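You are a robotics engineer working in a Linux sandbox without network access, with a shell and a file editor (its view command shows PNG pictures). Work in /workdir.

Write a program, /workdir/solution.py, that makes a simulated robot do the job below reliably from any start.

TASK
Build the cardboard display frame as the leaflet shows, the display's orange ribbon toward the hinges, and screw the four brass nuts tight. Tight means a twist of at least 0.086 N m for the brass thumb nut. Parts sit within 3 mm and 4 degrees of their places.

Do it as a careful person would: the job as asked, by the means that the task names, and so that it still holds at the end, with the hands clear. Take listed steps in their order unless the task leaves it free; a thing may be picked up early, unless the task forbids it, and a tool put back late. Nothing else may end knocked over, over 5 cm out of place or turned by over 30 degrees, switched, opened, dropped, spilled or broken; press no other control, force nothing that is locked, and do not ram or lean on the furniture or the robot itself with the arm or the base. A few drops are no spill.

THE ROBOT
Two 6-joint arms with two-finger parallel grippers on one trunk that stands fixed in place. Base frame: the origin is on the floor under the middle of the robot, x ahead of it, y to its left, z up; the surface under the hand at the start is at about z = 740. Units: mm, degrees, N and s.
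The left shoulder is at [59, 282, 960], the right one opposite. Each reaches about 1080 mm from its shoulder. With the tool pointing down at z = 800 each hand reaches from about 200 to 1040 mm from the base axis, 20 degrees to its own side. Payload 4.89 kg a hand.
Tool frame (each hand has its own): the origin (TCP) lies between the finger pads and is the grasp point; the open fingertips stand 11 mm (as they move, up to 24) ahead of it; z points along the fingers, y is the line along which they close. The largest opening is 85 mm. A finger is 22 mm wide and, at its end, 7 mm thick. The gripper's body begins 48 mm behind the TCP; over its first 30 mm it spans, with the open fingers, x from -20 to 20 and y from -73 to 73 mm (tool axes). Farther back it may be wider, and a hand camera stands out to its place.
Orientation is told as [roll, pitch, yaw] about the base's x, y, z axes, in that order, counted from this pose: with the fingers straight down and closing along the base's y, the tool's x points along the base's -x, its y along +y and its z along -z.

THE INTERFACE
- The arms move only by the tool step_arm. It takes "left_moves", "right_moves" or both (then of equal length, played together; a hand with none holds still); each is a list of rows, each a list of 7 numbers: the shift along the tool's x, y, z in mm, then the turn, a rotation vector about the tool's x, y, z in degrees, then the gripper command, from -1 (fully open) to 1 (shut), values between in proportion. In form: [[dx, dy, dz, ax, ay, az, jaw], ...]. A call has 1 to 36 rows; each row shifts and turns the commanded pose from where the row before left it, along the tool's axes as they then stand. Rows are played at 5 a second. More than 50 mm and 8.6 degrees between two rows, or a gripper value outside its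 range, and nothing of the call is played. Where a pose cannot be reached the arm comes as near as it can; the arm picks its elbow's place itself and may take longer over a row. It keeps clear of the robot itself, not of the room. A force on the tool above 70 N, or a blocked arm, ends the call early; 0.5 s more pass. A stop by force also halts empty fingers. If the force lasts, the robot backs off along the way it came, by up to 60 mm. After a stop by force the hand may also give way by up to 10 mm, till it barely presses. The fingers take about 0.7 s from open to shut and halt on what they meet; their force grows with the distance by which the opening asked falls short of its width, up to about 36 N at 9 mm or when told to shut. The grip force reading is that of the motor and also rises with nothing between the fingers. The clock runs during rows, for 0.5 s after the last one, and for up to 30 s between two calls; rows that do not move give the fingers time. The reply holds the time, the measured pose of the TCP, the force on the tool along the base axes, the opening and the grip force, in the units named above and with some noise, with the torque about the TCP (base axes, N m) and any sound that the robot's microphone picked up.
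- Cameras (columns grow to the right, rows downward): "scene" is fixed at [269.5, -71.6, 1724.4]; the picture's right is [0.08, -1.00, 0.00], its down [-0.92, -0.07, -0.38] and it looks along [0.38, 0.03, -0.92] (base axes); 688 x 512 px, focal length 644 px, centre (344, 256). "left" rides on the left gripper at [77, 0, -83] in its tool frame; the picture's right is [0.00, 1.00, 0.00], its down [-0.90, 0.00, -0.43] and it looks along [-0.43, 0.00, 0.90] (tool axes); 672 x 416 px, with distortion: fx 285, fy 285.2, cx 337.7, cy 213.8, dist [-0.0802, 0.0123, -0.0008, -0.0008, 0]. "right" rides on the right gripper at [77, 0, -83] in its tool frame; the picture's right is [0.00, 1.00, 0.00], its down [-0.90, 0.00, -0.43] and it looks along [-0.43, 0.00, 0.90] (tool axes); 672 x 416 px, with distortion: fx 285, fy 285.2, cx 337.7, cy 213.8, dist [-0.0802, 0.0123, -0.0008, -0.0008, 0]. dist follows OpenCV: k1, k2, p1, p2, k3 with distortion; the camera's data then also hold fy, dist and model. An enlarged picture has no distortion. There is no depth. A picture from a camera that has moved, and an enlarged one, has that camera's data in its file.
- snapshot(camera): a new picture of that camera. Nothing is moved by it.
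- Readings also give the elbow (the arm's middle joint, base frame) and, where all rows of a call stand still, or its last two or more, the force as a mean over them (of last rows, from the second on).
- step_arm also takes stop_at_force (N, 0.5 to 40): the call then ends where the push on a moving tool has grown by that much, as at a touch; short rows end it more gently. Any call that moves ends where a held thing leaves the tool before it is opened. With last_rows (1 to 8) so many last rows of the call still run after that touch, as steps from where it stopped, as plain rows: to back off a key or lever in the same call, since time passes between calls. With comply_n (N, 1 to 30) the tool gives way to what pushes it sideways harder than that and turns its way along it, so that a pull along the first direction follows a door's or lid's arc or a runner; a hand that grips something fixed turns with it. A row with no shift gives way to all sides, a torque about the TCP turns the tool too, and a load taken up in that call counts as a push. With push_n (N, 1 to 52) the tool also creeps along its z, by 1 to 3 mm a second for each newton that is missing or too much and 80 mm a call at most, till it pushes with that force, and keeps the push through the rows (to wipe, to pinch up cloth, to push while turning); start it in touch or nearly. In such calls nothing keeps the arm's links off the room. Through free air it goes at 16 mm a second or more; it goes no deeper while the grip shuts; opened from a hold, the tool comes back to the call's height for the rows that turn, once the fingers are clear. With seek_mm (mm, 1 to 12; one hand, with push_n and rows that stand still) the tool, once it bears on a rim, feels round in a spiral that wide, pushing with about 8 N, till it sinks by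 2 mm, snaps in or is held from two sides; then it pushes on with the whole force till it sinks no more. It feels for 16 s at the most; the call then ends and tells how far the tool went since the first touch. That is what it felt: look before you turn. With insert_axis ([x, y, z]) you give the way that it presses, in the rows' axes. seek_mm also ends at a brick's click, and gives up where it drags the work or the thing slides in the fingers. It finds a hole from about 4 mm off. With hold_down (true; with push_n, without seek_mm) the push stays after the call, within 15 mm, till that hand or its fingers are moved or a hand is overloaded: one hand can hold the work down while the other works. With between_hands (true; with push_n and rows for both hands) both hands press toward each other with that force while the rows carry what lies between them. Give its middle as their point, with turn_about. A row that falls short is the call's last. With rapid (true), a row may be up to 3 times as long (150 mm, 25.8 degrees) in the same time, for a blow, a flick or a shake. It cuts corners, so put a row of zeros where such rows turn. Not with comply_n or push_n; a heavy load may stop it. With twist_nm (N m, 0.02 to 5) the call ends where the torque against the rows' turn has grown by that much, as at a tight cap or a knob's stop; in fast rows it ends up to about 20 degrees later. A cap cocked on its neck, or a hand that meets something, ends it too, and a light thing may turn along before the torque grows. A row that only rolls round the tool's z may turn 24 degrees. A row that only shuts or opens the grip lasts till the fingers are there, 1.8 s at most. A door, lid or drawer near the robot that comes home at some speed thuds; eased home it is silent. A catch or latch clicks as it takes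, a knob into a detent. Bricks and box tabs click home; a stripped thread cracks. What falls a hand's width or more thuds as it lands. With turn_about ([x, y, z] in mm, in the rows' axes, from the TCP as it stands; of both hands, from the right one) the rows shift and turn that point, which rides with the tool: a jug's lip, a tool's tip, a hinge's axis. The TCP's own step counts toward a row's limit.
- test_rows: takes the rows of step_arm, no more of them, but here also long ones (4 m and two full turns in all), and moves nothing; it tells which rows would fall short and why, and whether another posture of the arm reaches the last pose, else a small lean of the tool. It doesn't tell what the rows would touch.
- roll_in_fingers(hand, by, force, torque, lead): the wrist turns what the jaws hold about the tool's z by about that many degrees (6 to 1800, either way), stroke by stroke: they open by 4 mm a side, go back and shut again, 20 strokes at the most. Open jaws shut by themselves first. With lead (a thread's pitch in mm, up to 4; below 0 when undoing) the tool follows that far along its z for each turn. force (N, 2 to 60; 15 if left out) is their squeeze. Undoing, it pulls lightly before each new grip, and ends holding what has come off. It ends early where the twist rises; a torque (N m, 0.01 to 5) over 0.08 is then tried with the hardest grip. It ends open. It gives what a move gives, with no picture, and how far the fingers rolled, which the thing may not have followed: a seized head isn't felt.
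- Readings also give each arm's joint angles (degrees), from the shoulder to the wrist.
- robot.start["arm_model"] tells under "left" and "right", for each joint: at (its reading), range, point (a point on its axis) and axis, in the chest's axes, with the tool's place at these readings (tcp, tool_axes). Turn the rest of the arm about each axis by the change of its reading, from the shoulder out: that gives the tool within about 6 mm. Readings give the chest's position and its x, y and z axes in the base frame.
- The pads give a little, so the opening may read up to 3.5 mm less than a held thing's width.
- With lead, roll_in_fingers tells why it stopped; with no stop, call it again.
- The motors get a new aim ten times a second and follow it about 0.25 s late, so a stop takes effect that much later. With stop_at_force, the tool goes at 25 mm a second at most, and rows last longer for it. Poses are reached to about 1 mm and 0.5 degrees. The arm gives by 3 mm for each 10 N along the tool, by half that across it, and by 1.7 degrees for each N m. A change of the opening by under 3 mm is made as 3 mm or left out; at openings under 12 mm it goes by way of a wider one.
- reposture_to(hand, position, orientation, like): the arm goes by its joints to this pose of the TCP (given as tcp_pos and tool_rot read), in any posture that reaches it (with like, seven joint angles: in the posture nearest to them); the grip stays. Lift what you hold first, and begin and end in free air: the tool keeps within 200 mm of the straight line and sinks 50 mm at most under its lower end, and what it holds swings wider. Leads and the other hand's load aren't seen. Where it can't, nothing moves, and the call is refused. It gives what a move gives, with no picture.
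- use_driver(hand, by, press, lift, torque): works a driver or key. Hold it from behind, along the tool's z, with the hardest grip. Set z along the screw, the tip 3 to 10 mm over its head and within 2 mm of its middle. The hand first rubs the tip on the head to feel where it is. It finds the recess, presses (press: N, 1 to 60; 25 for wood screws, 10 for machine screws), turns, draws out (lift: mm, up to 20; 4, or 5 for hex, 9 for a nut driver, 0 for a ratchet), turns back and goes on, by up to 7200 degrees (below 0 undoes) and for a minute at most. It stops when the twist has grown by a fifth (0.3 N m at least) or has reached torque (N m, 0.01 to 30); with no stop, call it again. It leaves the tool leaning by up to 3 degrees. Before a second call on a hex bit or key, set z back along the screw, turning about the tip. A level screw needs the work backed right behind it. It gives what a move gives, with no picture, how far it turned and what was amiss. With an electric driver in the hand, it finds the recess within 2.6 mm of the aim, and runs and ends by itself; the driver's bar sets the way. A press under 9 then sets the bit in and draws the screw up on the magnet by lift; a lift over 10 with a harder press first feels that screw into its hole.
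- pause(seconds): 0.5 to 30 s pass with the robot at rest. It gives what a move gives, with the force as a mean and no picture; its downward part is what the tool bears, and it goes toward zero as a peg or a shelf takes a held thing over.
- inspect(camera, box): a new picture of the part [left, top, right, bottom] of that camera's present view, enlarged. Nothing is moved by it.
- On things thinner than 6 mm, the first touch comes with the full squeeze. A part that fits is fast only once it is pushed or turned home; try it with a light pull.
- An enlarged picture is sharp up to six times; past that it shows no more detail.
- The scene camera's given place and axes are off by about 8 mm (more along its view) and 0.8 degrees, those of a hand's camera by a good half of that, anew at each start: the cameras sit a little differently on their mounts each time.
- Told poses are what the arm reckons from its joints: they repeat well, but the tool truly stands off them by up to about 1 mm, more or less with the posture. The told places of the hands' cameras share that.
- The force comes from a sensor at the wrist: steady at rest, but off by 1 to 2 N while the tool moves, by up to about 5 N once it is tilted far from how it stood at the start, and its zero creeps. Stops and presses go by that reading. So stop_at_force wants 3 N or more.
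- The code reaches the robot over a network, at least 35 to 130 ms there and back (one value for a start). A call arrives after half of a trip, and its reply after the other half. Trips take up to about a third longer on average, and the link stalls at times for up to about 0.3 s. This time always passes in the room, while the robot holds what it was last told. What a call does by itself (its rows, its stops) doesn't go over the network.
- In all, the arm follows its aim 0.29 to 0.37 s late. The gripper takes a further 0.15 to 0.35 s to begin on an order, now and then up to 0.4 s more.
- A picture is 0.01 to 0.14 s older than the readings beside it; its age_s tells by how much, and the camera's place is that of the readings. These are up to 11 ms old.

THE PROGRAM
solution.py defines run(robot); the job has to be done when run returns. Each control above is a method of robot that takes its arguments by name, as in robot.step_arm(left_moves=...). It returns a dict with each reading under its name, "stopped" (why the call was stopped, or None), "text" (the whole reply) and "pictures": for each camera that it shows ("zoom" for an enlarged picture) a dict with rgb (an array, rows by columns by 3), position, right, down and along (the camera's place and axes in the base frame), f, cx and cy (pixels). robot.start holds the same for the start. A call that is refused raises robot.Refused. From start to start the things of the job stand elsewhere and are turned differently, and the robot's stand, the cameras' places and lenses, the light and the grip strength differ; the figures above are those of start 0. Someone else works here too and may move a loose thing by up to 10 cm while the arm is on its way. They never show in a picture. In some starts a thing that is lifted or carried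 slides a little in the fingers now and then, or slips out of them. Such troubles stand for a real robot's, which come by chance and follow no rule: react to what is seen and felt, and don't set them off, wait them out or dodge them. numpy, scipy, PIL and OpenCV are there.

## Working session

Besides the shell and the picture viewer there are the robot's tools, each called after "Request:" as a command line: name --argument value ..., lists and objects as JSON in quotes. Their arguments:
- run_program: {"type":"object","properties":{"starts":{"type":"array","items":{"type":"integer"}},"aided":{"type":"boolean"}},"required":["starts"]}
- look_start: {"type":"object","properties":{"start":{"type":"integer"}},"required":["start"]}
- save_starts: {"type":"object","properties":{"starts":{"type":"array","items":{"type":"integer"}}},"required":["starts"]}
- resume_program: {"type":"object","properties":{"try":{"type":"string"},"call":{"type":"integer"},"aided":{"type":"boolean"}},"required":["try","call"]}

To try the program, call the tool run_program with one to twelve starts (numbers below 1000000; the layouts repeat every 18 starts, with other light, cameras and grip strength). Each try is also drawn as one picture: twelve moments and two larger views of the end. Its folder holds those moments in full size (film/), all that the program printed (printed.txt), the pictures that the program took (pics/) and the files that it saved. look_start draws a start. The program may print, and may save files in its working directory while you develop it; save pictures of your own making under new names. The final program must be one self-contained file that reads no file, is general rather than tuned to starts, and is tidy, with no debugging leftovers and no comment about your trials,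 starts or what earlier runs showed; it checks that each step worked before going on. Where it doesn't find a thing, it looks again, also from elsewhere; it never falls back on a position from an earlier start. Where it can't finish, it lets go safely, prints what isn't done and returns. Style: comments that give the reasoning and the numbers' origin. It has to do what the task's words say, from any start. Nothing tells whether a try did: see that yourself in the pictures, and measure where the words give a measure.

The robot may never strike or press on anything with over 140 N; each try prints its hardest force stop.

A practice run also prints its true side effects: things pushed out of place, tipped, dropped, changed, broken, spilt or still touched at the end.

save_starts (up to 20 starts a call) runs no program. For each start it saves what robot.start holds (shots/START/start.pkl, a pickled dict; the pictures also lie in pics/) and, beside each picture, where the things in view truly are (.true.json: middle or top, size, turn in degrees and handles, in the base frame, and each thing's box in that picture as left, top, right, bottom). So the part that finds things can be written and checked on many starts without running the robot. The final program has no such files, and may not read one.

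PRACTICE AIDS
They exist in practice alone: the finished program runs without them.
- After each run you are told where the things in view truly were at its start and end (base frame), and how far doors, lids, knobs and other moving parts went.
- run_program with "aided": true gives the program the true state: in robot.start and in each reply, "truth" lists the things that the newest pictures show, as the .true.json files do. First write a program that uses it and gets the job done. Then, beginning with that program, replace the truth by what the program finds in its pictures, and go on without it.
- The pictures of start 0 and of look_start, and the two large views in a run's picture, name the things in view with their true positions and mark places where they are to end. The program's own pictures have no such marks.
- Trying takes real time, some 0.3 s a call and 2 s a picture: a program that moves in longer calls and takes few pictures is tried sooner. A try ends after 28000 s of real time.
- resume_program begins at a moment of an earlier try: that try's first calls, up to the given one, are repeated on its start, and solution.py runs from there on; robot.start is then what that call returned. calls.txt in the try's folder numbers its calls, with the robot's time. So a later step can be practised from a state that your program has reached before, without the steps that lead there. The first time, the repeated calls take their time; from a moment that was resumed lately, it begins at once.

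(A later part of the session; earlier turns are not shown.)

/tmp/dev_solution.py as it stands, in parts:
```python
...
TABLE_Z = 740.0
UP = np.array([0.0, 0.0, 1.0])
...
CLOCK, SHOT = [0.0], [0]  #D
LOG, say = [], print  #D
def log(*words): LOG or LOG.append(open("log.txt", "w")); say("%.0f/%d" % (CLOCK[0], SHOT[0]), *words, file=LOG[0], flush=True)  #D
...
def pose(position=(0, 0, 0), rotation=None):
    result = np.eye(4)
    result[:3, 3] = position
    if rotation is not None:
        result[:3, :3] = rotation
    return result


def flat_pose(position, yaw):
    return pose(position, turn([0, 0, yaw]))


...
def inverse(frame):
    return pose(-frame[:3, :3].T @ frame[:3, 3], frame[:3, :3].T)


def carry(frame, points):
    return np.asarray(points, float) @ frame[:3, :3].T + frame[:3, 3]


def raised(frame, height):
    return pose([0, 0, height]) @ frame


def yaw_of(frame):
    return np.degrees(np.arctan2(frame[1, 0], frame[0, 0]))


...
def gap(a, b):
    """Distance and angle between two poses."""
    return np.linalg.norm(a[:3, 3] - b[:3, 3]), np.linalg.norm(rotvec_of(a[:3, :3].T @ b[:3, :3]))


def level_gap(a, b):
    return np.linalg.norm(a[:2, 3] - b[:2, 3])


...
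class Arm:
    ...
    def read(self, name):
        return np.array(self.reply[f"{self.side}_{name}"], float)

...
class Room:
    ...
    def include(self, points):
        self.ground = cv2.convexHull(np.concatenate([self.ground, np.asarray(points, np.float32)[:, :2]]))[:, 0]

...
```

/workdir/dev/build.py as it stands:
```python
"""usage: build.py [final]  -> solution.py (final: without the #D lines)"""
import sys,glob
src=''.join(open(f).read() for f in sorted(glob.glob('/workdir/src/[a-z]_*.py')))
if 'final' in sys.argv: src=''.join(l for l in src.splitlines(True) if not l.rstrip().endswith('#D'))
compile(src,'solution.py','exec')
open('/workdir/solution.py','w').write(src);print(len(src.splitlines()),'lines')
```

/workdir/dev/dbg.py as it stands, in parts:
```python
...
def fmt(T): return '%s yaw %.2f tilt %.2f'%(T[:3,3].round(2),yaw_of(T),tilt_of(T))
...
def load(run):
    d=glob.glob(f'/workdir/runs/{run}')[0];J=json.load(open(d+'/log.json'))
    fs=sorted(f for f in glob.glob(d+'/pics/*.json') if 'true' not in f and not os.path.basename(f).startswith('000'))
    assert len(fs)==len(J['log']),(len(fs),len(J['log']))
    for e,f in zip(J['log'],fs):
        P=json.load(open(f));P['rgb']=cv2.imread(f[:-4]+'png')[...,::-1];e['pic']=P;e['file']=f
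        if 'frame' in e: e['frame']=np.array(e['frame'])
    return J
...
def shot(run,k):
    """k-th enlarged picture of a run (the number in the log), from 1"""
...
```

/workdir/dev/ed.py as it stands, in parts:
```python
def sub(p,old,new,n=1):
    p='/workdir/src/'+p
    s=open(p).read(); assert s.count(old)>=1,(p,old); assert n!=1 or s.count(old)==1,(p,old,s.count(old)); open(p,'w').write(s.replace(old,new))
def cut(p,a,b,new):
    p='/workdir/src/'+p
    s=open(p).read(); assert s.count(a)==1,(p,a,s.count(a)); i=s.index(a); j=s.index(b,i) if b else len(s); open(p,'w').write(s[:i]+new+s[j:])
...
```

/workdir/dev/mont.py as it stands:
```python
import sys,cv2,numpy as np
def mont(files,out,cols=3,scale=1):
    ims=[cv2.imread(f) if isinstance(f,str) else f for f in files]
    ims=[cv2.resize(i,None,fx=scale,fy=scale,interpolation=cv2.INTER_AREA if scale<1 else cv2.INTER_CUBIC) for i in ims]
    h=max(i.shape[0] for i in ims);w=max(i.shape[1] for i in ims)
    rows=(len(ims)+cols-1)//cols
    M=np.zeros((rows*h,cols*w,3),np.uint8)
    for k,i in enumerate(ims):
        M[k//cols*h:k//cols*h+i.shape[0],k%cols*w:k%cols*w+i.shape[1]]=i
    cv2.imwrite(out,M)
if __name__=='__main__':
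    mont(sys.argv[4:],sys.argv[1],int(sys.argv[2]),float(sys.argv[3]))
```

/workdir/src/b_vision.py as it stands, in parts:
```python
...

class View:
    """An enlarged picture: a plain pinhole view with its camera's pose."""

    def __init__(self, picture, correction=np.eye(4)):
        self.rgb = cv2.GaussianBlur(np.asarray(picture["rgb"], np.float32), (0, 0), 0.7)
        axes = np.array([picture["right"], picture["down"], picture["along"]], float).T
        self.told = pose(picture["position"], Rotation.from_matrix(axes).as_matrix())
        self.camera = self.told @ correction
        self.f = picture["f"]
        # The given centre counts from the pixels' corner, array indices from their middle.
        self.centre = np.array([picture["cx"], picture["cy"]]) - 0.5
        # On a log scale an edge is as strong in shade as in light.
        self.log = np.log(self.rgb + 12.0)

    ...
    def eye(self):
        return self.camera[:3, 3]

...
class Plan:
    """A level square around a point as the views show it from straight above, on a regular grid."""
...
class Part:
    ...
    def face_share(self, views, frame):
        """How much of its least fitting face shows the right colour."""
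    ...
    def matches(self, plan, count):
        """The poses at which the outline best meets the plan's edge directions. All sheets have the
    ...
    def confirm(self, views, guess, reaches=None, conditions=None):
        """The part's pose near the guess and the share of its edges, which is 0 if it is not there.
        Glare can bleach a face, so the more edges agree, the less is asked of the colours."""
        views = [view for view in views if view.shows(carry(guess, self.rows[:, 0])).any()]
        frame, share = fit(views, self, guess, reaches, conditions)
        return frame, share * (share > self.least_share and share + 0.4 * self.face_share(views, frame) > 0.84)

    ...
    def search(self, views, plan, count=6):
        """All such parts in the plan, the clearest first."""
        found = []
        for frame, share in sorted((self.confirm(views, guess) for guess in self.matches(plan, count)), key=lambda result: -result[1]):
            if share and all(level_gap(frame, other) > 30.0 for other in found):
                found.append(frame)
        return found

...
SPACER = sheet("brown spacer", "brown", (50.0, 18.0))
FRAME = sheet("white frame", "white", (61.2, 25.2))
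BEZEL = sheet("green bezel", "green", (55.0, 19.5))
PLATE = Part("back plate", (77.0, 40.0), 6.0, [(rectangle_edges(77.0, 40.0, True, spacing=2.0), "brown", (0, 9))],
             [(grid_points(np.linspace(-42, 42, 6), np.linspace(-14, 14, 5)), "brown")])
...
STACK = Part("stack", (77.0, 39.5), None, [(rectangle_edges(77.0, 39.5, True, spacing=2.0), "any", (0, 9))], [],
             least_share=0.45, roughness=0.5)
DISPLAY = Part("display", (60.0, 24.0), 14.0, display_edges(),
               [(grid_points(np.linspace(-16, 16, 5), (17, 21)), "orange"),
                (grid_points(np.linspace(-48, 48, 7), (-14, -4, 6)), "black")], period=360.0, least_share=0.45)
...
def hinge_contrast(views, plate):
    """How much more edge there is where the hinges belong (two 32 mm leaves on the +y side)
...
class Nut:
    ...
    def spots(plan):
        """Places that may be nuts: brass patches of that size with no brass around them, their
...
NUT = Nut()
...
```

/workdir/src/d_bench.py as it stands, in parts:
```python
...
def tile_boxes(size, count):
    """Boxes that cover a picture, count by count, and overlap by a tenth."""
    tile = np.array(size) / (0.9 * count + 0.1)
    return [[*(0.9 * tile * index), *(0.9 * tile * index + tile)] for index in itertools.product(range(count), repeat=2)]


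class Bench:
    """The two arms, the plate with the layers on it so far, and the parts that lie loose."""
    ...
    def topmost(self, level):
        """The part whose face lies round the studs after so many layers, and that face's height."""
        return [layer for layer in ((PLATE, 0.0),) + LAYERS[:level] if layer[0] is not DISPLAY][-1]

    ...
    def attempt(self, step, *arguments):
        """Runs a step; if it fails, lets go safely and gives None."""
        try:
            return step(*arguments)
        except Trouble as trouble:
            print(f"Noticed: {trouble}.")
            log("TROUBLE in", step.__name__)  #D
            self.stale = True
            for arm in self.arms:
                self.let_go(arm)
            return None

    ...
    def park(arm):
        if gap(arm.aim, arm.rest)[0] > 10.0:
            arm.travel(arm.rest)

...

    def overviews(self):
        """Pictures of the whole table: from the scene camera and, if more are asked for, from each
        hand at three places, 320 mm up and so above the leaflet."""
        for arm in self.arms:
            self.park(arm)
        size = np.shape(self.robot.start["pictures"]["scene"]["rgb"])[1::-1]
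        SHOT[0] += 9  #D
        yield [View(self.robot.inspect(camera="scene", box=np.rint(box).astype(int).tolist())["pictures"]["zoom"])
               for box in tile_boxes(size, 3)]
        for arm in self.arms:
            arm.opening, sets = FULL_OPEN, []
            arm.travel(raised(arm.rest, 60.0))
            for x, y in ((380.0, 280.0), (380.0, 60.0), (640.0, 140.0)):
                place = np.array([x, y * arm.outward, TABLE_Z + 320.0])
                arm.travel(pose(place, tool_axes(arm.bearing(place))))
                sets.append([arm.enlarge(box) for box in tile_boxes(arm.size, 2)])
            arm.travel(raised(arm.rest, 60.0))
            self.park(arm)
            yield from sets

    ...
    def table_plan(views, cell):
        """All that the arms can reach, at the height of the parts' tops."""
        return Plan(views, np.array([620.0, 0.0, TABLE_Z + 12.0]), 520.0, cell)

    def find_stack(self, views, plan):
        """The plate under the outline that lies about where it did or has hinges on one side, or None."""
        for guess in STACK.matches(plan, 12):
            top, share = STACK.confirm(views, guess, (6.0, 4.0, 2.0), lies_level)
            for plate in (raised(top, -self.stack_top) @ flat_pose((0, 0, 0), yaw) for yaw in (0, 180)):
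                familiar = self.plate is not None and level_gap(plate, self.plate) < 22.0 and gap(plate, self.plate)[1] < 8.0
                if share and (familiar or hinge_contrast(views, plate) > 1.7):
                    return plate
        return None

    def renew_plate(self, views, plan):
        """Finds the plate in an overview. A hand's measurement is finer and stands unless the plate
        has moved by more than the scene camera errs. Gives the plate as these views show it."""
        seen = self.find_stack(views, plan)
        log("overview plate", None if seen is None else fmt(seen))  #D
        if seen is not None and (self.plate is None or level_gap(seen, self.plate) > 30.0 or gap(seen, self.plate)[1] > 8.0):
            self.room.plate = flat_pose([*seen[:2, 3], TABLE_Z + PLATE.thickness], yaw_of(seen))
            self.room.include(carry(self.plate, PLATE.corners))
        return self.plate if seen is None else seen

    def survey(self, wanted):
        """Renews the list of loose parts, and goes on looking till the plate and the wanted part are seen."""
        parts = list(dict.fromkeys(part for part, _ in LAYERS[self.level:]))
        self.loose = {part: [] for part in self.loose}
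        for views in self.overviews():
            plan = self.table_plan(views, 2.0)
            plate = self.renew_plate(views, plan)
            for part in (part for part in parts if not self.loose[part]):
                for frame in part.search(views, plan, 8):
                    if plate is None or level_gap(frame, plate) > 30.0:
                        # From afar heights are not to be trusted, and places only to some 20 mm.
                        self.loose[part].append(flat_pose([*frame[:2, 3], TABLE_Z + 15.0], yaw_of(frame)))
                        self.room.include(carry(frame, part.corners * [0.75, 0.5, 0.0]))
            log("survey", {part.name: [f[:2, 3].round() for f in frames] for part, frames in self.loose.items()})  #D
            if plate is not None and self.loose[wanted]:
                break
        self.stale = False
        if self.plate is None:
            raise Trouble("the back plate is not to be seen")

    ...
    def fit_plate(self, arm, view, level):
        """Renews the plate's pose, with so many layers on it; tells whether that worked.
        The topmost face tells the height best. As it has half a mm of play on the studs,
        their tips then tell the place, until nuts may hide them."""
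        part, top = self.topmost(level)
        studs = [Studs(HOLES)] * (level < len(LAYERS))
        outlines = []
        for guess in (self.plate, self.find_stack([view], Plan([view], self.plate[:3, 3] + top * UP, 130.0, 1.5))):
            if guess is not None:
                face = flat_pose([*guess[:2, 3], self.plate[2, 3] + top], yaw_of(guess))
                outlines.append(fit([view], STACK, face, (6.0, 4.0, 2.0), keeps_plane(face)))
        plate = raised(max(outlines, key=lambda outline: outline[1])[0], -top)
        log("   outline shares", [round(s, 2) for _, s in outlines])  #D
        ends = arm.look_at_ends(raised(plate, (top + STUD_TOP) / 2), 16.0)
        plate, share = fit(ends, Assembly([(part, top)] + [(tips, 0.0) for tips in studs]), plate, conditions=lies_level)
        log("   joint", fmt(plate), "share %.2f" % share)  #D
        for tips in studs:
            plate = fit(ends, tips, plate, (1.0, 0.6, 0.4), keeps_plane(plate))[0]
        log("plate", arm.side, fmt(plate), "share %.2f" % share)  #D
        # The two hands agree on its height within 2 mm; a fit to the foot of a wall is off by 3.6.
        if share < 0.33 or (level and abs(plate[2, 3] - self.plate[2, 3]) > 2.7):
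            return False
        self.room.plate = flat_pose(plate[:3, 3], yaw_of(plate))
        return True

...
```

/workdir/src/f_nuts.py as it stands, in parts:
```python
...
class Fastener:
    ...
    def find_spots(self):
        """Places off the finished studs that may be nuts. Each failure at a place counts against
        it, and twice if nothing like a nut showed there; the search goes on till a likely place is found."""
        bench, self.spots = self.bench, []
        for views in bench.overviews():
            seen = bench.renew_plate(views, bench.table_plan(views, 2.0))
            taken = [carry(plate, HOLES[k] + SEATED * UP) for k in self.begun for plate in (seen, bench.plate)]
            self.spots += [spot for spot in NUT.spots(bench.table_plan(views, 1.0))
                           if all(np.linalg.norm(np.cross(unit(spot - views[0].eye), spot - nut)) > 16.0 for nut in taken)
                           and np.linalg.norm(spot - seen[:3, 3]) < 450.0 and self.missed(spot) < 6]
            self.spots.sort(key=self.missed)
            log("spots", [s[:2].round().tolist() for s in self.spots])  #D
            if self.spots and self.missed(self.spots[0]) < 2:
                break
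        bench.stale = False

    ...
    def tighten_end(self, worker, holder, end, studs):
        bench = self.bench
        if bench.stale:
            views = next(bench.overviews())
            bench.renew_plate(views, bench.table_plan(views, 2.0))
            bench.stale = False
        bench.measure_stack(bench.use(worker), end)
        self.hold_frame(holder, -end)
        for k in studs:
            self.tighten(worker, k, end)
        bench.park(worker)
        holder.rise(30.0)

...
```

```bash
cd /workdir; cat runs/036_start227/log.txt | cut -c1-200 | awk -F/ '$1>=150 && $1<=350'; grep -n "plate \(left\|right\)" runs/036_start227/log.txt | cut -c1-100
```

```text
153/50    hover [[0.42, 0.3], [0.3, 0.3], [0.41, 0.53], [0.3, 0.53]]
155/50    lowered: touched False short -0.1 entered 17.3 [[0.47, 0.09], [0.36, 0.09], [0.47, 0.31], [0.36, 0.31]]
161/53    outline shares [np.float64(0.92), np.float64(0.92)]
161/55    joint [639.02  94.96 748.14] yaw -41.35 tilt 0.00 share 0.73
161/55 plate left [639.44  94.86 748.14] yaw -41.46 tilt 0.01 share 0.73
161/55 check brown spacer [[-0.39, -0.41, -0.11], [-0.45, -0.41, -0.17], [-0.39, -0.28, 0.06], [-0.45, -0.28, 0.01]] True
164/64 overview plate [648.5   94.48 742.44] yaw -41.34 tilt 0.02
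164/64 survey {'brown spacer': [], 'display': [], 'white frame': [array([774., -71.]), array([522., 226.])], 'green bezel': [array([712., 231.])]}
184/76 overview plate [637.54  94.64 748.85] yaw -40.92 tilt 0.05
184/76 survey {'brown spacer': [], 'display': [], 'white frame': [array([774., -71.]), array([522., 226.])], 'green bezel': [array([712., 231.])]}
184/76 overview plate [636.53  93.7  750.1 ] yaw -41.47 tilt 0.11
184/76 survey {'brown spacer': [], 'display': [], 'white frame': [array([774., -71.]), array([522., 226.])], 'green bezel': [array([712., 231.])]}
184/76 overview plate [638.63  94.7  749.24] yaw -41.57 tilt 0.08
184/76 survey {'brown spacer': [], 'display': [], 'white frame': [array([774., -71.]), array([522., 226.])], 'green bezel': [array([712., 231.])]}
206/88 overview plate [637.4   93.79 748.38] yaw -41.12 tilt 0.01
206/88 survey {'brown spacer': [], 'display': [], 'white frame': [array([774., -71.]), array([522., 226.])], 'green bezel': [array([712., 231.])]}
206/88 overview plate [636.7   94.31 749.69] yaw -41.12 tilt 0.29
206/88 survey {'brown spacer': [], 'display': [], 'white frame': [array([774., -71.]), array([522., 226.])], 'green bezel': [array([712., 231.])]}
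206/88 overview plate [637.96  94.37 749.65] yaw -41.32 tilt 0.25
206/88 survey {'brown spacer': [], 'display': [], 'white frame': [array([774., -71.]), array([522., 226.])], 'green bezel': [array([712., 231.])]}
206/88 PRINT The display is not to be seen; it may lie under another part.
216/89 sighted green bezel [702.4  230.75 756.83] yaw 128.86 tilt 2.16
219/90       follow share 0.92
219/90    over left [702.36 230.68 757.49] yaw 128.86 tilt 1.86 grasp [-0.    0.    5.73] yaw -0.00 tilt 180.00
228/91       follow share 0.83
228/91    held [-1.59 -0.09  4.49] yaw 0.15 tilt 179.16 w 78.1 18.2 sharp-rough [0. 0. 0.] [0. 0. 0.]
234/92       follow share 0.83
234/92    held [-1.61 -0.05  4.47] yaw 0.18 tilt 179.12 w 78.1 17.2 sharp-rough [0. 0. 0.] [0. 0. 0.]
234/92    stop left 236.6 stopped in row 10 (left hand): the force on the tool changed by as much as was asked; the commanded pose now l [-0.2 -0.4  1.3]
258/95 check: absent display
262/104 overview plate [648.5   94.5  742.39] yaw -41.35 tilt 0.01
262/104 survey {'brown spacer': [], 'display': [array([747., 177.])], 'white frame': [array([774., -71.]), array([522., 226.])], 'green bezel': [array([444., 148.])]}
271/105    outline shares [np.float64(0.92), np.float64(0.92)]
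271/107    joint [639.21  94.91 747.86] yaw -41.36 tilt 0.00 share 0.73
271/107 plate left [639.61  94.82 747.86] yaw -41.46 tilt 0.01 share 0.73
274/108 sighted display [737.34 176.32 753.91] yaw -45.17 tilt 0.84
277/109       follow share 0.00
277/109 PRINT Noticed: the display is no longer where it was seen.
277/109 TROUBLE in bring
300/112 check: absent display
305/121 overview plate [648.5   94.48 742.43] yaw -41.35 tilt 0.01
305/121 survey {'brown spacer': [], 'display': [array([781., 236.])], 'white frame': [array([774., -71.]), array([522., 226.])], 'green bezel': [array([444., 148.])]}
316/122    outline shares [np.float64(0.93), np.float64(0.91)]
316/124    joint [639.1   95.07 748.03] yaw -41.34 tilt 0.00 share 0.73
316/124 plate left [639.53  94.98 748.03] yaw -41.46 tilt 0.01 share 0.73
322/125 sighted display [770.68 234.39 752.92] yaw -43.19 tilt 0.65
325/126       follow share 1.00
325/126    over left [771.04 234.34 754.44] yaw -43.16 tilt 0.09 grasp [-0.   0.  14.5] yaw -0.00 tilt 180.00
333/127       follow share 0.98
333/127    held [-0.41  0.08 14.47] yaw 0.09 tilt 179.65 w 48.0 18.1 sharp-rough [0. 0. 0.] [0. 0. 0.]
338/128    near studs [ 0.2  -0.12  0.  ] share 1.00
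340/129       follow share 0.97
340/131    held [-0.27  0.11 14.19] yaw 0.11 tilt 179.55 w 48.0 18.0 sharp-rough [0.18 0.01 0.28] [ 0.02 -0.08 -0.01]
345/131    hover [[0.31, 0.06], [0.61, 0.06], [0.31, -0.67], [0.6, -0.67]]
345/131    stop left 346.5 stopped in row 4 (left hand): the force on the tool changed by as much as was asked; the commanded pose now li [ 0.1 -1.1  0. ]
346/131    lowered: touched True short 5.0 entered 21.5 [[0.52, -0.02], [0.82, -0.02], [0.51, -0.76], [0.81, -0.76]]
348/132       follow share 0.97
348/134    held [-0.39  0.11 14.07] yaw 0.14 tilt 178.74 w 48.0 17.5 sharp-rough [0.16 0.01 0.21] [-0.01 -0.06 -0.01]
350/134    hover [[0.18, -0.33], [-0.1, -0.33], [0.18, 0.38], [-0.11, 0.38]]
350/134    stop left 352.3 stopped in row 4 (left hand): the force on the tool changed by as much as was asked; the commanded pose now li [ 0.  -1.   1.7]
7:89/28 plate left [639.91  95.19 746.96] yaw -41.26 tilt 0.01 share 0.69
20:124/40 plate left [639.74  94.81 748.11] yaw -41.43 tilt 0.01 share 0.80
24:127/43 plate left [639.51  94.81 747.7 ] yaw -41.46 tilt 0.01 share 0.78
37:161/55 plate left [639.44  94.86 748.14] yaw -41.46 tilt 0.01 share 0.73
67:271/107 plate left [639.61  94.82 747.86] yaw -41.46 tilt 0.01 share 0.73
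77:316/124 plate left [639.53  94.98 748.03] yaw -41.46 tilt 0.01 share 0.73
96:362/139 plate left [639.61  94.6  748.09] yaw -41.47 tilt 0.00 share 0.54
100:365/142 plate left [639.6   94.6  748.08] yaw -41.47 tilt 0.01 share 0.55
113:398/154 plate left [639.83  95.09 747.96] yaw -41.48 tilt 0.01 share 0.73
117:401/157 plate left [639.81  95.08 748.08] yaw -41.47 tilt 0.01 share 0.73
130:434/169 plate left [639.9   95.11 747.58] yaw -41.51 tilt 0.01 share 0.68
134:437/172 plate left [639.9   95.09 747.57] yaw -41.50 tilt 0.01 share 0.68
147:471/184 plate left [639.59  95.25 747.82] yaw -41.61 tilt 0.00 share 0.85
153:482/196 plate left [639.67  95.43 747.73] yaw -41.63 tilt 0.00 share 0.84
167:535/208 plate left [645.94  95.41 747.53] yaw -45.36 tilt 0.00 share 0.75
181:597/220 plate right [645.73  96.17 747.8 ] yaw -46.33 tilt 0.00 share 0.60
195:650/232 plate right [644.66  96.7  747.48] yaw -46.91 tilt 0.00 share 0.56
202:671/245 plate right [644.78  96.87 747.61] yaw -46.94 tilt 0.00 share 0.56
216:729/257 plate right [645.91  96.5  747.58] yaw -47.34 tilt 0.00 share 0.66
221:739/260 plate right [645.8   96.45 747.5 ] yaw -47.36 tilt 0.00 share 0.56
233:826/264 plate right [645.73  95.85 747.86] yaw -48.10 tilt 0.01 share 0.57
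237:831/268 plate right [645.82  95.74 747.85] yaw -48.06 tilt 0.00 share 0.58
249:920/272 plate right [645.51  95.58 747.65] yaw -47.91 tilt 0.00 share 0.56
253:933/276 plate left [646.04  94.2  747.45] yaw -48.10 tilt 0.00 share 0.56
258:946/279 plate left [646.27  94.3  747.68] yaw -48.06 tilt 0.00 share 0.52
270:1042/283 plate left [646.87  94.87 747.67] yaw -48.71 tilt 0.00 share 0.52
274:1047/287 plate left [646.75  94.81 747.7 ] yaw -48.70 tilt 0.00 share 0.52
286:1139/291 plate left [646.58  94.84 747.79] yaw -48.67 tilt 0.00 share 0.52
```

```bash
cd /workdir; cat > /tmp/t3.py <<'E'
exec(open('/workdir/dev/dbg.py').read())
def cast(rgb):
    px=cv2.blur(np.asarray(rgb,np.float32),(5,5))[::4,::4].reshape(-1,3)
    l=np.log(px[(px.min(1)>70)&(px.max(1)<245)])
    w=l[:,0]-l[:,2]
    lo,hi=np.percentile(w,[10,30])
    g=np.median(l[(w>=lo)&(w<=hi)]-l[(w>=lo)&(w<=hi)][:,1:2],0)
    return g[[0,2]]
R=[]
for d in sorted(glob.glob('/workdir/shots/*'),key=lambda s:int(s.split('/')[-1]))+sorted(glob.glob('/workdir/runs/03[26]*')):
    for cam in ('scene','left','right'):
        f=[x for x in glob.glob(d+f'/pics/*{cam}.json') if 'true' not in x]
        P=json.load(open(sorted(f)[0]));P['rgb']=cv2.imread(sorted(f)[0][:-4]+'png')[...,::-1]
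        v=View(P)
        mid=np.array([620.,0,740.]) if cam=='scene' else np.array([*P['position'][:2],740.])
        pl=Plan([v],mid,220. if cam=='scene' else 300.,4.0)
        c=pl.rgb[pl.seen]; c=c[(c.min(1)>45)&(c.max(1)<250)]
        l=np.log(c); ch=np.stack([l[:,0]-l[:,1],l[:,2]-l[:,1]],1)
        H,xe,ye=np.histogram2d(ch[:,0],ch[:,1],bins=80,range=[[-.8,.8],[-.8,.8]])
        H=ndimage.gaussian_filter(H,0.8); i,j=np.unravel_index(H.argmax(),H.shape)
        sel=(np.abs(ch-[xe[i]+.01,ye[j]+.01])<0.04).all(1)
        m=np.median(ch[sel],0); e=cast(P['rgb'])
        R.append((d.split('/')[-1],cam,m,e))
for cam in ('scene','left','right'):
    E=np.array([r[3] for r in R if r[1]==cam]);M=np.array([r[2] for r in R if r[1]==cam])
    say(cam,'est mean',E.mean(0).round(3),'sd',E.std(0).round(3),'min',E.min(0).round(2),'max',E.max(0).round(2),'diff median',np.median(E-M,0).round(3))
for n,cam,m,e in R:
    if np.abs(m-e).max()>0.045: say(n,cam,m.round(2),e.round(2))
E
python /tmp/t3.py; cat dev/t_scene.py; cat dev/replay.py; cat dev/reg.sh
```

```text
scene est mean [ 0.063 -0.086] sd [0.042 0.03 ] min [-0.19 -0.14] max [0.15 0.09] diff median [-0.004  0.005]
left est mean [ 0.068 -0.094] sd [0.032 0.026] min [-0.05 -0.15] max [ 0.15 -0.01] diff median [-0.001  0.002]
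right est mean [ 0.065 -0.084] sd [0.032 0.029] min [-0.01 -0.14] max [ 0.15 -0.  ] diff median [ 0.002 -0.006]
6 right [ 0.15 -0.17] [ 0.   -0.03]
14 right [ 0.21 -0.23] [ 0.07 -0.07]
100 right [ 0.18 -0.17] [ 0.05 -0.06]
111 right [ 0.2  -0.25] [ 0.05 -0.11]
115 right [ 0.29 -0.27] [ 0.15 -0.14]
129 right [ 0.21 -0.25] [ 0.07 -0.13]
133 right [ 0.27 -0.27] [ 0.13 -0.14]
147 right [ 0.19 -0.19] [ 0.04 -0.07]
159 right [ 0.19 -0.19] [ 0.05 -0.06]
032_start208 right [ 0.24 -0.27] [ 0.09 -0.13]
036_start226 right [ 0.21 -0.23] [ 0.07 -0.1 ]
import sys,json,pickle,time
exec(open('src/a_head.py').read());exec(open('src/b_vision.py').read())
def truth(s):
    T={}
    for c in ('scene','left','right'):
        for t in json.load(open(f'shots/{s}/pics/000_{c}.true.json'))['things']: T[(t['name'],tuple(t['centre']))]=t
    return list(T.values())
N={'oak':PLATE,'bro':SPACER,'whi':FRAME,'gre':BEZEL,'dis':DISPLAY}
for s in range(18):
    d=pickle.load(open(f'shots/{s}/start.pkl','rb'));v=View(d['pictures']['scene']);T=truth(s)
    t0=time.time();line=''
    for k,part in N.items():
        plan=Plan([v],(250,-450),(1100,480),part.rest_z,2.0)
        tr=[t['centre'] for t in T if t['name'][:3]==k]
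        line+=' | '+k
        for sc,fr in match_part(plan,part,6):
            f2,q=fit_part([v],part,fr,level=True)
            dd=min(np.linalg.norm(np.array(c[:2])-fr[:2,3]) for c in tr)
            if q>.3 or dd<35: line+=' %s%.2f/%.2f'%('*' if dd<35 else '',sc,q)
    print(s,line,'%.1fs'%(time.time()-t0))
"""usage: replay.py run [gain] : re-runs the present sources on a recorded try; log goes to /tmp/replay/log.txt"""
exec(open('/workdir/dev/dbg.py').read())
class Diverged(BaseException): pass
class Replay:
    replaying=True
    class Refused(Exception): pass
    def __init__(s,run,gain=1.0,stop=None):
        s.dir=glob.glob(f'/workdir/runs/{run}')[0];s.rec=[];s.gain=gain;s.stop=stop
        with open(s.dir+'/replies.pkl','rb') as f:
            try:
                while 1: s.rec.append(pickle.load(f))
            except EOFError: pass
        s.files=sorted(glob.glob(s.dir+'/pics/*_zoom.png'),key=lambda f:int(os.path.basename(f).split('_')[0]))
        s.start=s.rec[0][2]
        for c,p in s.start['pictures'].items(): p['rgb']=cv2.imread(f'{s.dir}/pics/000_{c}.png')[...,::-1]
        s.i=1;s.k=0;s.last=s.start
    def __getattr__(s,name):
        def call(**a):
            if name=='inspect':
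                while s.i<len(s.rec) and s.rec[s.i][0]!='inspect': s.i+=1
                if s.i>=len(s.rec) or s.k==s.stop: raise Diverged('end')
                _,b,r=s.rec[s.i];s.i+=1
                if b['camera']!=a['camera'] or np.abs(np.array(b['box'])-a['box']).max()>40: raise Diverged(f'shot {s.k+1}: {a} vs {b}')
                rgb=cv2.imread(s.files[s.k])[...,::-1];s.k+=1
                if s.gain!=1: rgb=np.minimum(rgb*s.gain,255).astype(np.uint8)
                return dict(r,pictures={'zoom':dict(r['pictures']['zoom'],rgb=rgb)})
            j=s.i
            while j<len(s.rec) and s.rec[j][0] not in (name,'inspect'): j+=1
            if j<len(s.rec) and s.rec[j][0]==name:
                s.i=j+1;s.last=s.rec[j][2]
                return s.last
            return dict(s.last,stopped=None)
        return call
def replay(name,gain=1.0,stop=None):
    os.makedirs('/tmp/replay',exist_ok=True);os.chdir('/tmp/replay')
    R=Replay(name,gain,stop);SHOT[0]=0;LOG.clear()
    try: run(R)
    except Diverged as e: say('diverged',e,'at shot',R.k,'of',len(R.files))
    os.chdir('/workdir')
if __name__=='__main__':
    t=time.time();replay(sys.argv[1],float(sys.argv[2]) if len(sys.argv)>2 else 1.0);say('took %.0f s'%(time.time()-t))
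#!/bin/bash
# replay the given runs; one line each
for r in "$@"; do
  o=$(python dev/replay.py $r ${GAIN:-1.0} 2>&1 | tr '\n' ' ' | sed "s/{[^}]*}//g" | cut -c1-150)
  echo "$r: $o | min plate $(grep ' plate [lr]' /tmp/replay/log.txt | awk '{print $NF}' | sort -n | head -2 | tr '\n' ' ')| $(grep -c Noticed /tmp/replay/log.txt) noticed $(grep Noticed /tmp/replay/log.txt | head -2 | cut -c1-70 | tr '\n' ' ')"
done
```

```bash
cd /workdir; cat dev/ed.py; cp -r src /tmp/src_036; cat > /tmp/e1.py <<'E'
exec(open('/workdir/dev/ed.py').read())
sub(B if False else A,'''class View:
    """An enlarged picture: a plain pinhole view with its camera's pose."""

    def __init__(self, picture, correction=np.eye(4)):
        self.rgb = cv2.GaussianBlur(np.asarray(picture["rgb"], np.float32), (0, 0), 0.7)
''','XX') if False else None
E
grep -n "class View" -r src; grep -n "View(" src/*.py
```

```text
def sub(p,old,new,n=1):
    p='/workdir/src/'+p
    s=open(p).read(); assert s.count(old)>=1,(p,old); assert n!=1 or s.count(old)==1,(p,old,s.count(old)); open(p,'w').write(s.replace(old,new))
def cut(p,a,b,new):
    p='/workdir/src/'+p
    s=open(p).read(); assert s.count(a)==1,(p,a,s.count(a)); i=s.index(a); j=s.index(b,i) if b else len(s); open(p,'w').write(s[:i]+new+s[j:])
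A,B,C,D,E,F='a_head.py b_vision.py c_arm.py d_bench.py e_layers.py f_nuts.py'.split()
src/b_vision.py:10:class View:
src/c_arm.py:30:        self.mount = inverse(self.tool) @ View(picture).told
src/c_arm.py:171:        return View({**picture, "position": position}, self.correction)
src/d_bench.py:95:        yield [View(self.robot.inspect(camera="scene", box=np.rint(box).astype(int).tolist())["pictures"]["zoom"])
```

```bash
cd /workdir; cat > /tmp/e1.py <<'E'
exec(open('/workdir/dev/ed.py').read())
sub(B,'''class View:
    """An enlarged picture: a plain pinhole view with its camera's pose."""

    def __init__(self, picture, correction=np.eye(4)):
        self.rgb = cv2.GaussianBlur(np.asarray(picture["rgb"], np.float32), (0, 0), 0.7)
''','''def colour_gains(picture):
    """Gains that undo a camera's colour cast. Wood, card and floor are all warmer than the grey table,
    so it makes up the cool end of a wide picture. It is set to its mean tint in the room's light."""
    pixels = cv2.blur(np.asarray(picture["rgb"], np.float32), (5, 5))[::4, ::4].reshape(-1, 3)
    pixels = pixels[(pixels.min(1) > 0.5 * np.median(pixels)) & (pixels.max(1) < 245.0)]
    tints = pixels / pixels[:, :1]
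    table = tints[np.argsort(-tints[:, 2])[len(tints) // 10:3 * len(tints) // 10]]
    return np.array([1.0, 0.935, 0.855], np.float32) / np.median(table, axis=0)


class View:
    """An enlarged picture: a plain pinhole view with its camera's pose."""

    def __init__(self, picture, gains=1.0, correction=np.eye(4)):
        self.rgb = cv2.GaussianBlur(np.minimum(np.asarray(picture["rgb"], np.float32) * gains, 255.0), (0, 0), 0.7)
''')
sub(C,'''        self.mount = inverse(self.tool) @ View(picture).told
''','''        self.gains = colour_gains(picture)
        self.mount = inverse(self.tool) @ View(picture).told
''')
sub(C,'''View({**picture, "position": position}, self.correction)''','''View({**picture, "position": position}, self.gains, self.correction)''')
cut(D,'    def overviews(self):','        for arm in self.arms:\n            arm.opening, sets','''    def wide_views(self):
        """Pictures of the whole table: from the scene camera and, if more are asked for, from each
        hand at three places, 320 mm up and so above the leaflet."""
        for arm in self.arms:
            self.park(arm)
        scene = self.robot.start["pictures"]["scene"]
        gains, boxes = colour_gains(scene), tile_boxes(np.shape(scene["rgb"])[1::-1], 3)
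        SHOT[0] += 9  #D
        yield [View(self.robot.inspect(camera="scene", box=box)["pictures"]["zoom"], gains) for box in boxes]
''')
sub(D,'''    return [[*(0.9 * tile * index), *(0.9 * tile * index + tile)] for index in itertools.product(range(count), repeat=2)]
''','''    corners = 0.9 * tile * list(itertools.product(range(count), repeat=2))
    return np.rint(np.hstack([corners, corners + tile])).astype(int).tolist()
''')
cut(D,'    def renew_plate(self, views, plan):','    def survey(self, wanted):','''    def overviews(self):
        """Yields each set of wide views with its plan, and the plate as it shows there. The first set
        to show the plate renews its place, but only if it has moved by more than the scene camera errs."""
        found = False
        for views in self.wide_views():
            plan = self.table_plan(views, 2.0)
            seen = self.find_stack(views, plan)
            log("overview plate", None if seen is None else fmt(seen))  #D
            if seen is not None and (self.plate is None or level_gap(seen, self.plate) > 30.0 or gap(seen, self.plate)[1] > 8.0):
                if found:
                    seen = None
                else:
                    self.room.plate = flat_pose([*seen[:2, 3], TABLE_Z + PLATE.thickness], yaw_of(seen))
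                    self.room.include(carry(self.plate, PLATE.corners))
            found = found or seen is not None
            yield views, plan, self.plate if seen is None else seen

''')
sub(D,'''        for views in self.overviews():
            plan = self.table_plan(views, 2.0)
            plate = self.renew_plate(views, plan)
            for part in''','''        for views, plan, plate in self.overviews():
            for part in''')
sub(F,'''        for views in bench.overviews():
            seen = bench.renew_plate(views, bench.table_plan(views, 2.0))
''','''        for views, _, seen in bench.overviews():
''')
sub(F,'''            views = next(bench.overviews())
            bench.renew_plate(views, bench.table_plan(views, 2.0))
''','''            next(bench.overviews())
''')
E
python /tmp/e1.py; sed -i 's/def View_dummy//' dev/dbg.py; python dev/build.py; python dev/names.py | grep -v "unused local"
cat > /tmp/t4.py <<'E'
exec(open('/workdir/dev/dbg.py').read())
def truth(s):
    T={}
    for c in ('scene','left','right'):
        for t in json.load(open(f'/workdir/shots/{s%18}/pics/000_{c}.true.json'))['things']: T[(t['name'],tuple(t['centre']))]=t
    return list(T.values())
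mode=sys.argv[1]
if mode=='runs': D=sorted(glob.glob('/workdir/runs/03[1236]*'))
else: D=sorted(glob.glob('/workdir/shots/*'),key=lambda s:int(s.split('/')[-1]))
for d in D:
    n=d.split('/')[-1]; s=int(n.split('start')[-1]); T=truth(s)
    P=json.load(open(d+'/pics/000_scene.json'));P['rgb']=cv2.imread(d+'/pics/000_scene.png')[...,::-1]
    g=colour_gains(P) if len(sys.argv)<3 else 1.0
    views=[View(shot(n,k),g) for k in range(1,10)] if mode=='runs' else [View(P,g)]
    plan=Bench.table_plan(views,2.0)
    pt=np.array([t['centre'] for t in T if t['name'].startswith('oak')][0])
    true,false,rank=0,0,None
    for i,guess in enumerate(STACK.matches(plan,12)):
        top,share=STACK.confirm(views,guess,(6.,4.,2.),lies_level)
        if not share: continue
        h=max(hinge_contrast(views,top@flat_pose((0,0,0),y)) for y in (0,180))
        if np.linalg.norm(top[:2,3]-pt[:2])<32 and rank is None: true,rank,br=h,i,PLATE.face_share(views,top)
        elif rank is None: false=max(false,h)
    line='%-13s g %s plate rank %s hinge %.1f brown %.2f false-before %.1f |'%(n,np.round(g,2),rank,true,br,false)
    for key,part in (('bro',SPACER),('dis',DISPLAY),('whi',FRAME),('gre',BEZEL)):
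        tr=np.array([t['centre'] for t in T if t['name'].startswith(key)])
        f=part.search(views,plan,8)
        ok=sum(np.linalg.norm(tr[:,:2]-x[:2,3],axis=1).min()<32 for x in f)
        line+=' %s %d/%d%s'%(key,ok,len(tr),' FALSE' if len(f)>ok else '')
    sp=NUT.spots(Bench.table_plan(views,1.0)); tr=np.array([t['centre'] for t in T if 'nut' in t['name']])
    ok=sum(min([np.linalg.norm(x[:2]-t[:2]) for x in sp]+[99])<32 for t in tr)
    say(line,'nuts %d/%d of %d'%(ok,len(tr),len(sp)),flush=True)
E
(python /tmp/t4.py runs > /tmp/a.txt &  python /tmp/t4.py runs raw > /tmp/b.txt; wait); paste -d'\n' /tmp/a.txt /tmp/b.txt
```

```text
1803 lines
unused globals {'run'}
max line 138
031_start1    g [1.   1.06 1.11] plate rank 0 hinge 4.8 brown 1.00 false-before 0.0 | bro 2/2 dis 1/1 whi 2/2 gre 1/1 nuts 4/4 of 5
031_start1    g 1.0 plate rank 0 hinge 4.8 brown 1.00 false-before 0.0 | bro 2/2 dis 1/1 whi 2/2 gre 1/1 nuts 4/4 of 6
031_start10   g [1.   1.01 1.02] plate rank 1 hinge 4.6 brown 1.00 false-before 1.0 | bro 2/2 dis 1/1 whi 2/2 gre 1/1 nuts 4/4 of 9
031_start10   g 1.0 plate rank 1 hinge 4.6 brown 1.00 false-before 1.0 | bro 2/2 dis 1/1 whi 2/2 gre 1/1 nuts 4/4 of 9
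031_start102  g [1.   1.   1.03] plate rank 4 hinge 5.0 brown 1.00 false-before 0.9 | bro 2/2 dis 1/1 whi 2/2 gre 1/1 nuts 4/4 of 8
031_start102  g 1.0 plate rank 4 hinge 5.0 brown 1.00 false-before 0.9 | bro 2/2 dis 1/1 whi 2/2 gre 1/1 nuts 4/4 of 8
031_start103  g [1.   1.03 1.02] plate rank 4 hinge 5.9 brown 1.00 false-before 0.9 | bro 2/2 dis 1/1 whi 2/2 gre 1/1 nuts 4/4 of 7
031_start103  g 1.0 plate rank 4 hinge 5.9 brown 1.00 false-before 0.9 | bro 2/2 dis 1/1 whi 2/2 gre 1/1 nuts 4/4 of 7
031_start107  g [1.   0.96 0.93] plate rank 1 hinge 7.0 brown 1.00 false-before 0.8 | bro 2/2 dis 1/1 whi 2/2 gre 1/1 nuts 4/4 of 5
031_start107  g 1.0 plate rank 1 hinge 7.0 brown 1.00 false-before 0.8 | bro 2/2 dis 1/1 whi 2/2 gre 1/1 nuts 4/4 of 5
031_start6    g [1.   0.98 0.95] plate rank 0 hinge 2.9 brown 1.00 false-before 0.0 | bro 2/2 dis 1/1 whi 2/2 gre 1/1 nuts 4/4 of 11
031_start6    g 1.0 plate rank 0 hinge 2.8 brown 1.00 false-before 0.0 | bro 2/2 dis 1/1 whi 2/2 gre 1/1 nuts 4/4 of 11
032_start199  g [1.   1.08 1.09] plate rank 3 hinge 8.3 brown 1.00 false-before 0.8 | bro 2/2 dis 1/1 whi 2/2 gre 1/1 nuts 4/4 of 8
032_start199  g 1.0 plate rank 3 hinge 8.4 brown 1.00 false-before 0.8 | bro 2/2 dis 1/1 whi 2/2 gre 1/1 nuts 4/4 of 8
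032_start203  g [1.   0.99 1.  ] plate rank 2 hinge 6.0 brown 1.00 false-before 0.8 | bro 2/2 dis 1/1 whi 2/2 gre 1/1 nuts 4/4 of 11
032_start203  g 1.0 plate rank 2 hinge 6.0 brown 1.00 false-before 0.8 | bro 2/2 dis 1/1 whi 2/2 gre 1/1 nuts 4/4 of 11
032_start207  g [1.   1.01 1.02] plate rank 0 hinge 7.3 brown 1.00 false-before 0.0 | bro 2/2 dis 1/1 whi 1/2 gre 1/1 nuts 4/4 of 6
032_start207  g 1.0 plate rank 0 hinge 7.3 brown 1.00 false-before 0.0 | bro 2/2 dis 1/1 whi 1/2 gre 1/1 nuts 4/4 of 6
032_start208  g [1.   0.96 0.96] plate rank 3 hinge 6.0 brown 1.00 false-before 1.0 | bro 2/2 dis 1/1 whi 2/2 gre 1/1 nuts 3/4 of 11
032_start208  g 1.0 plate rank 3 hinge 6.0 brown 1.00 false-before 1.0 | bro 2/2 dis 1/1 whi 2/2 gre 1/1 nuts 3/4 of 11
032_start210  g [1.   0.99 0.96] plate rank 1 hinge 4.7 brown 1.00 false-before 0.6 | bro 2/2 dis 1/1 whi 2/2 gre 1/1 nuts 4/4 of 10
032_start210  g 1.0 plate rank 1 hinge 4.7 brown 1.00 false-before 0.6 | bro 2/2 dis 1/1 whi 2/2 gre 1/1 nuts 4/4 of 10
032_start211  g [1.   0.97 0.98] plate rank 2 hinge 5.1 brown 1.00 false-before 0.9 | bro 2/2 dis 1/1 whi 2/2 gre 1/1 nuts 4/4 of 9
032_start211  g 1.0 plate rank 2 hinge 5.1 brown 1.00 false-before 0.9 | bro 2/2 dis 1/1 whi 2/2 gre 1/1 nuts 4/4 of 9
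032_start214  g [1.   0.94 0.93] plate rank 3 hinge 5.9 brown 1.00 false-before 0.9 | bro 2/2 dis 1/1 whi 2/2 gre 1/1 nuts 4/4 of 7
032_start214  g 1.0 plate rank 3 hinge 5.9 brown 1.00 false-before 0.9 | bro 2/2 dis 1/1 whi 2/2 gre 1/1 nuts 4/4 of 7
032_start215  g [1.   0.95 0.95] plate rank 0 hinge 5.4 brown 1.00 false-before 0.0 | bro 2/2 dis 1/1 whi 2/2 gre 1/1 nuts 4/4 of 7
032_start215  g 1.0 plate rank 0 hinge 5.4 brown 1.00 false-before 0.0 | bro 2/2 dis 1/1 whi 2/2 gre 1/1 nuts 4/4 of 5
033_start107  g [1.   0.96 0.93] plate rank 1 hinge 7.0 brown 1.00 false-before 0.8 | bro 2/2 dis 1/1 whi 2/2 gre 1/1 nuts 4/4 of 5
033_start107  g 1.0 plate rank 1 hinge 7.0 brown 1.00 false-before 0.8 | bro 2/2 dis 1/1 whi 2/2 gre 1/1 nuts 4/4 of 5
033_start199  g [1.   1.08 1.09] plate rank 3 hinge 8.0 brown 1.00 false-before 0.8 | bro 2/2 dis 1/1 whi 2/2 gre 1/1 nuts 4/4 of 8
033_start199  g 1.0 plate rank 3 hinge 8.1 brown 1.00 false-before 0.8 | bro 2/2 dis 1/1 whi 2/2 gre 1/1 nuts 4/4 of 8
033_start207  g [1.   1.01 1.02] plate rank 0 hinge 7.3 brown 1.00 false-before 0.0 | bro 2/2 dis 1/1 whi 1/2 gre 1/1 nuts 4/4 of 6
033_start207  g 1.0 plate rank 0 hinge 7.2 brown 1.00 false-before 0.0 | bro 2/2 dis 1/1 whi 1/2 gre 1/1 nuts 4/4 of 6
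036_start216  g [1.   1.07 1.11] plate rank 0 hinge 1.9 brown 1.00 false-before 0.0 | bro 2/2 dis 1/1 whi 2/2 gre 1/1 nuts 4/4 of 8
036_start216  g 1.0 plate rank 0 hinge 1.8 brown 1.00 false-before 0.0 | bro 2/2 dis 1/1 whi 2/2 gre 1/1 nuts 4/4 of 9
036_start218  g [1.   1.02 1.06] plate rank 5 hinge 7.2 brown 1.00 false-before 0.9 | bro 2/2 dis 1/1 whi 2/2 gre 1/1 nuts 4/4 of 8
036_start218  g 1.0 plate rank 5 hinge 7.2 brown 1.00 false-before 0.9 | bro 2/2 dis 1/1 whi 2/2 gre 1/1 nuts 4/4 of 8
036_start219  g [1.   1.05 1.06] plate rank 3 hinge 4.5 brown 1.00 false-before 0.9 | bro 2/2 dis 1/1 whi 2/2 gre 1/1 nuts 4/4 of 8
036_start219  g 1.0 plate rank 3 hinge 4.5 brown 1.00 false-before 0.9 | bro 2/2 dis 1/1 whi 2/2 gre 1/1 nuts 4/4 of 8
036_start220  g [1.   1.02 0.99] plate rank 4 hinge 2.6 brown 1.00 false-before 0.8 | bro 2/2 dis 1/1 whi 2/2 gre 1/1 nuts 4/4 of 10
036_start220  g 1.0 plate rank 4 hinge 2.6 brown 1.00 false-before 0.8 | bro 2/2 dis 1/1 whi 2/2 gre 1/1 nuts 4/4 of 9
036_start221  g [1.   0.77 0.65] plate rank 0 hinge 4.0 brown 1.00 false-before 0.0 | bro 2/2 dis 1/1 whi 2/2 gre 1/1 nuts 4/4 of 7
036_start221  g 1.0 plate rank 0 hinge 4.1 brown 0.00 false-before 0.0 | bro 0/2 dis 1/1 whi 0/2 gre 1/1 nuts 4/4 of 5
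036_start222  g [1.   1.01 1.02] plate rank 1 hinge 8.6 brown 1.00 false-before 0.9 | bro 2/2 dis 1/1 whi 2/2 gre 1/1 nuts 4/4 of 7
036_start222  g 1.0 plate rank 1 hinge 8.6 brown 1.00 false-before 0.9 | bro 2/2 dis 1/1 whi 2/2 gre 1/1 nuts 4/4 of 7
036_start223  g [1.   0.96 0.9 ] plate rank 2 hinge 7.1 brown 1.00 false-before 0.8 | bro 2/2 dis 1/1 whi 2/2 gre 1/1 nuts 4/4 of 8
036_start223  g 1.0 plate rank 2 hinge 7.1 brown 1.00 false-before 0.8 | bro 2/2 dis 1/1 whi 2/2 gre 1/1 nuts 4/4 of 8
036_start224  g [1.   1.03 1.02] plate rank 2 hinge 5.6 brown 1.00 false-before 0.8 | bro 2/2 dis 1/1 whi 2/2 gre 1/1 nuts 4/4 of 9
036_start224  g 1.0 plate rank 2 hinge 5.6 brown 1.00 false-before 0.8 | bro 2/2 dis 1/1 whi 2/2 gre 1/1 nuts 4/4 of 9
036_start226  g [1.   1.01 1.03] plate rank 0 hinge 4.0 brown 1.00 false-before 0.0 | bro 2/2 dis 1/1 whi 2/2 gre 1/1 nuts 4/4 of 9
036_start226  g 1.0 plate rank 0 hinge 4.1 brown 1.00 false-before 0.0 | bro 2/2 dis 1/1 whi 2/2 gre 1/1 nuts 4/4 of 9
036_start227  g [1.   0.98 0.96] plate rank 5 hinge 4.8 brown 1.00 false-before 0.8 | bro 2/2 dis 0/1 whi 2/2 gre 1/1 nuts 4/4 of 9
036_start227  g 1.0 plate rank 5 hinge 4.8 brown 1.00 false-before 0.8 | bro 2/2 dis 0/1 whi 2/2 gre 1/1 nuts 4/4 of 9
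```

```bash
cd /workdir; cat > /tmp/e1.py <<'E'
exec(open('/workdir/dev/ed.py').read())
cut(D,'    def find_stack(self, views, plan):','    def overviews(self):','''    def find_stack(self, views, plan, level):
        """The plate under an outline that lies about where it did, or that has the topmost face's
        colour and hinges on one side; else None."""
        part, height = self.topmost(level)
        for guess in STACK.matches(plan, 12):
            top, share = STACK.confirm(views, guess, (6.0, 4.0, 2.0), lies_level)
            for plate in (raised(top, -height) @ flat_pose((0, 0, 0), yaw) for yaw in (0, 180) if share):
                familiar = self.plate is not None and level_gap(plate, self.plate) < 22.0 and gap(plate, self.plate)[1] < 8.0
                if familiar or (part.face_share(views, top) > 0.85 and hinge_contrast(views, plate) > 1.5):
                    return plate
        return None

''')
sub(D,'seen = self.find_stack(views, plan)','seen = self.find_stack(views, plan, self.level)')
sub(D,'''        outlines = []
        for guess in (self.plate, self.find_stack([view], Plan([view], self.plate[:3, 3] + top * UP, 130.0, 1.5))):
''','''        outlines, plan = [], Plan([view], self.plate[:3, 3] + top * UP, 130.0, 1.5)
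        for guess in (self.plate, self.find_stack([view], plan, level)):
''')
E
python /tmp/e1.py;  python dev/build.py; python dev/names.py | grep -v "unused local"
sed -i 's/if s.gain!=1: rgb=.*/rgb=np.minimum(rgb*s.gain,255).astype(np.uint8)/; s/p\[.rgb.\]=cv2.imread(f.{s.dir}\/pics\/000_{c}.png.)\[...,::-1\]/p["rgb"]=np.minimum(cv2.imread(f"{s.dir}\/pics\/000_{c}.png")[...,::-1]*gain,255).astype(np.uint8)/; s/float(sys.argv\[2\]) if/np.array(eval(sys.argv[2]),float) if/' dev/replay.py; grep -n gain dev/replay.py
(bash dev/reg.sh 036_start222 036_start224 036_start226 036_start219 2>&1) 
```

```text
1805 lines
unused globals {'run'}
max line 138
1:"""usage: replay.py run [gain] : re-runs the present sources on a recorded try; log goes to /tmp/replay/log.txt"""
7:    def __init__(s,run,gain=1.0,stop=None):
8:        s.dir=glob.glob(f'/workdir/runs/{run}')[0];s.rec=[];s.gain=gain;s.stop=stop
15:        for c,p in s.start['pictures'].items(): p["rgb"]=np.minimum(cv2.imread(f"{s.dir}/pics/000_{c}.png")[...,::-1]*gain,255).astype(np.uint8)
25:                rgb=np.minimum(rgb*s.gain,255).astype(np.uint8)
34:def replay(name,gain=1.0,stop=None):
36:    R=Replay(name,gain,stop);SHOT[0]=0;LOG.clear()
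036_start222: The frame is built and its four nuts are tight. took 22 s  | min plate 0.48 0.49 | 0 noticed 
036_start224: The frame is built and its four nuts are tight. took 22 s  | min plate 0.50 0.50 | 0 noticed 
036_start226: The frame is built and its four nuts are tight. took 23 s  | min plate 0.50 0.51 | 0 noticed 
036_start219: Not done: screw 4 of the nuts tight. took 16 s  | min plate 0.59 0.65 | 41 noticed 376/136 PRINT Noticed: the left hand did not get to [802.  88. 791.] ( 386/136 PRINT Noticed: the left hand did not get to [ 380.  450. 1000. 
```

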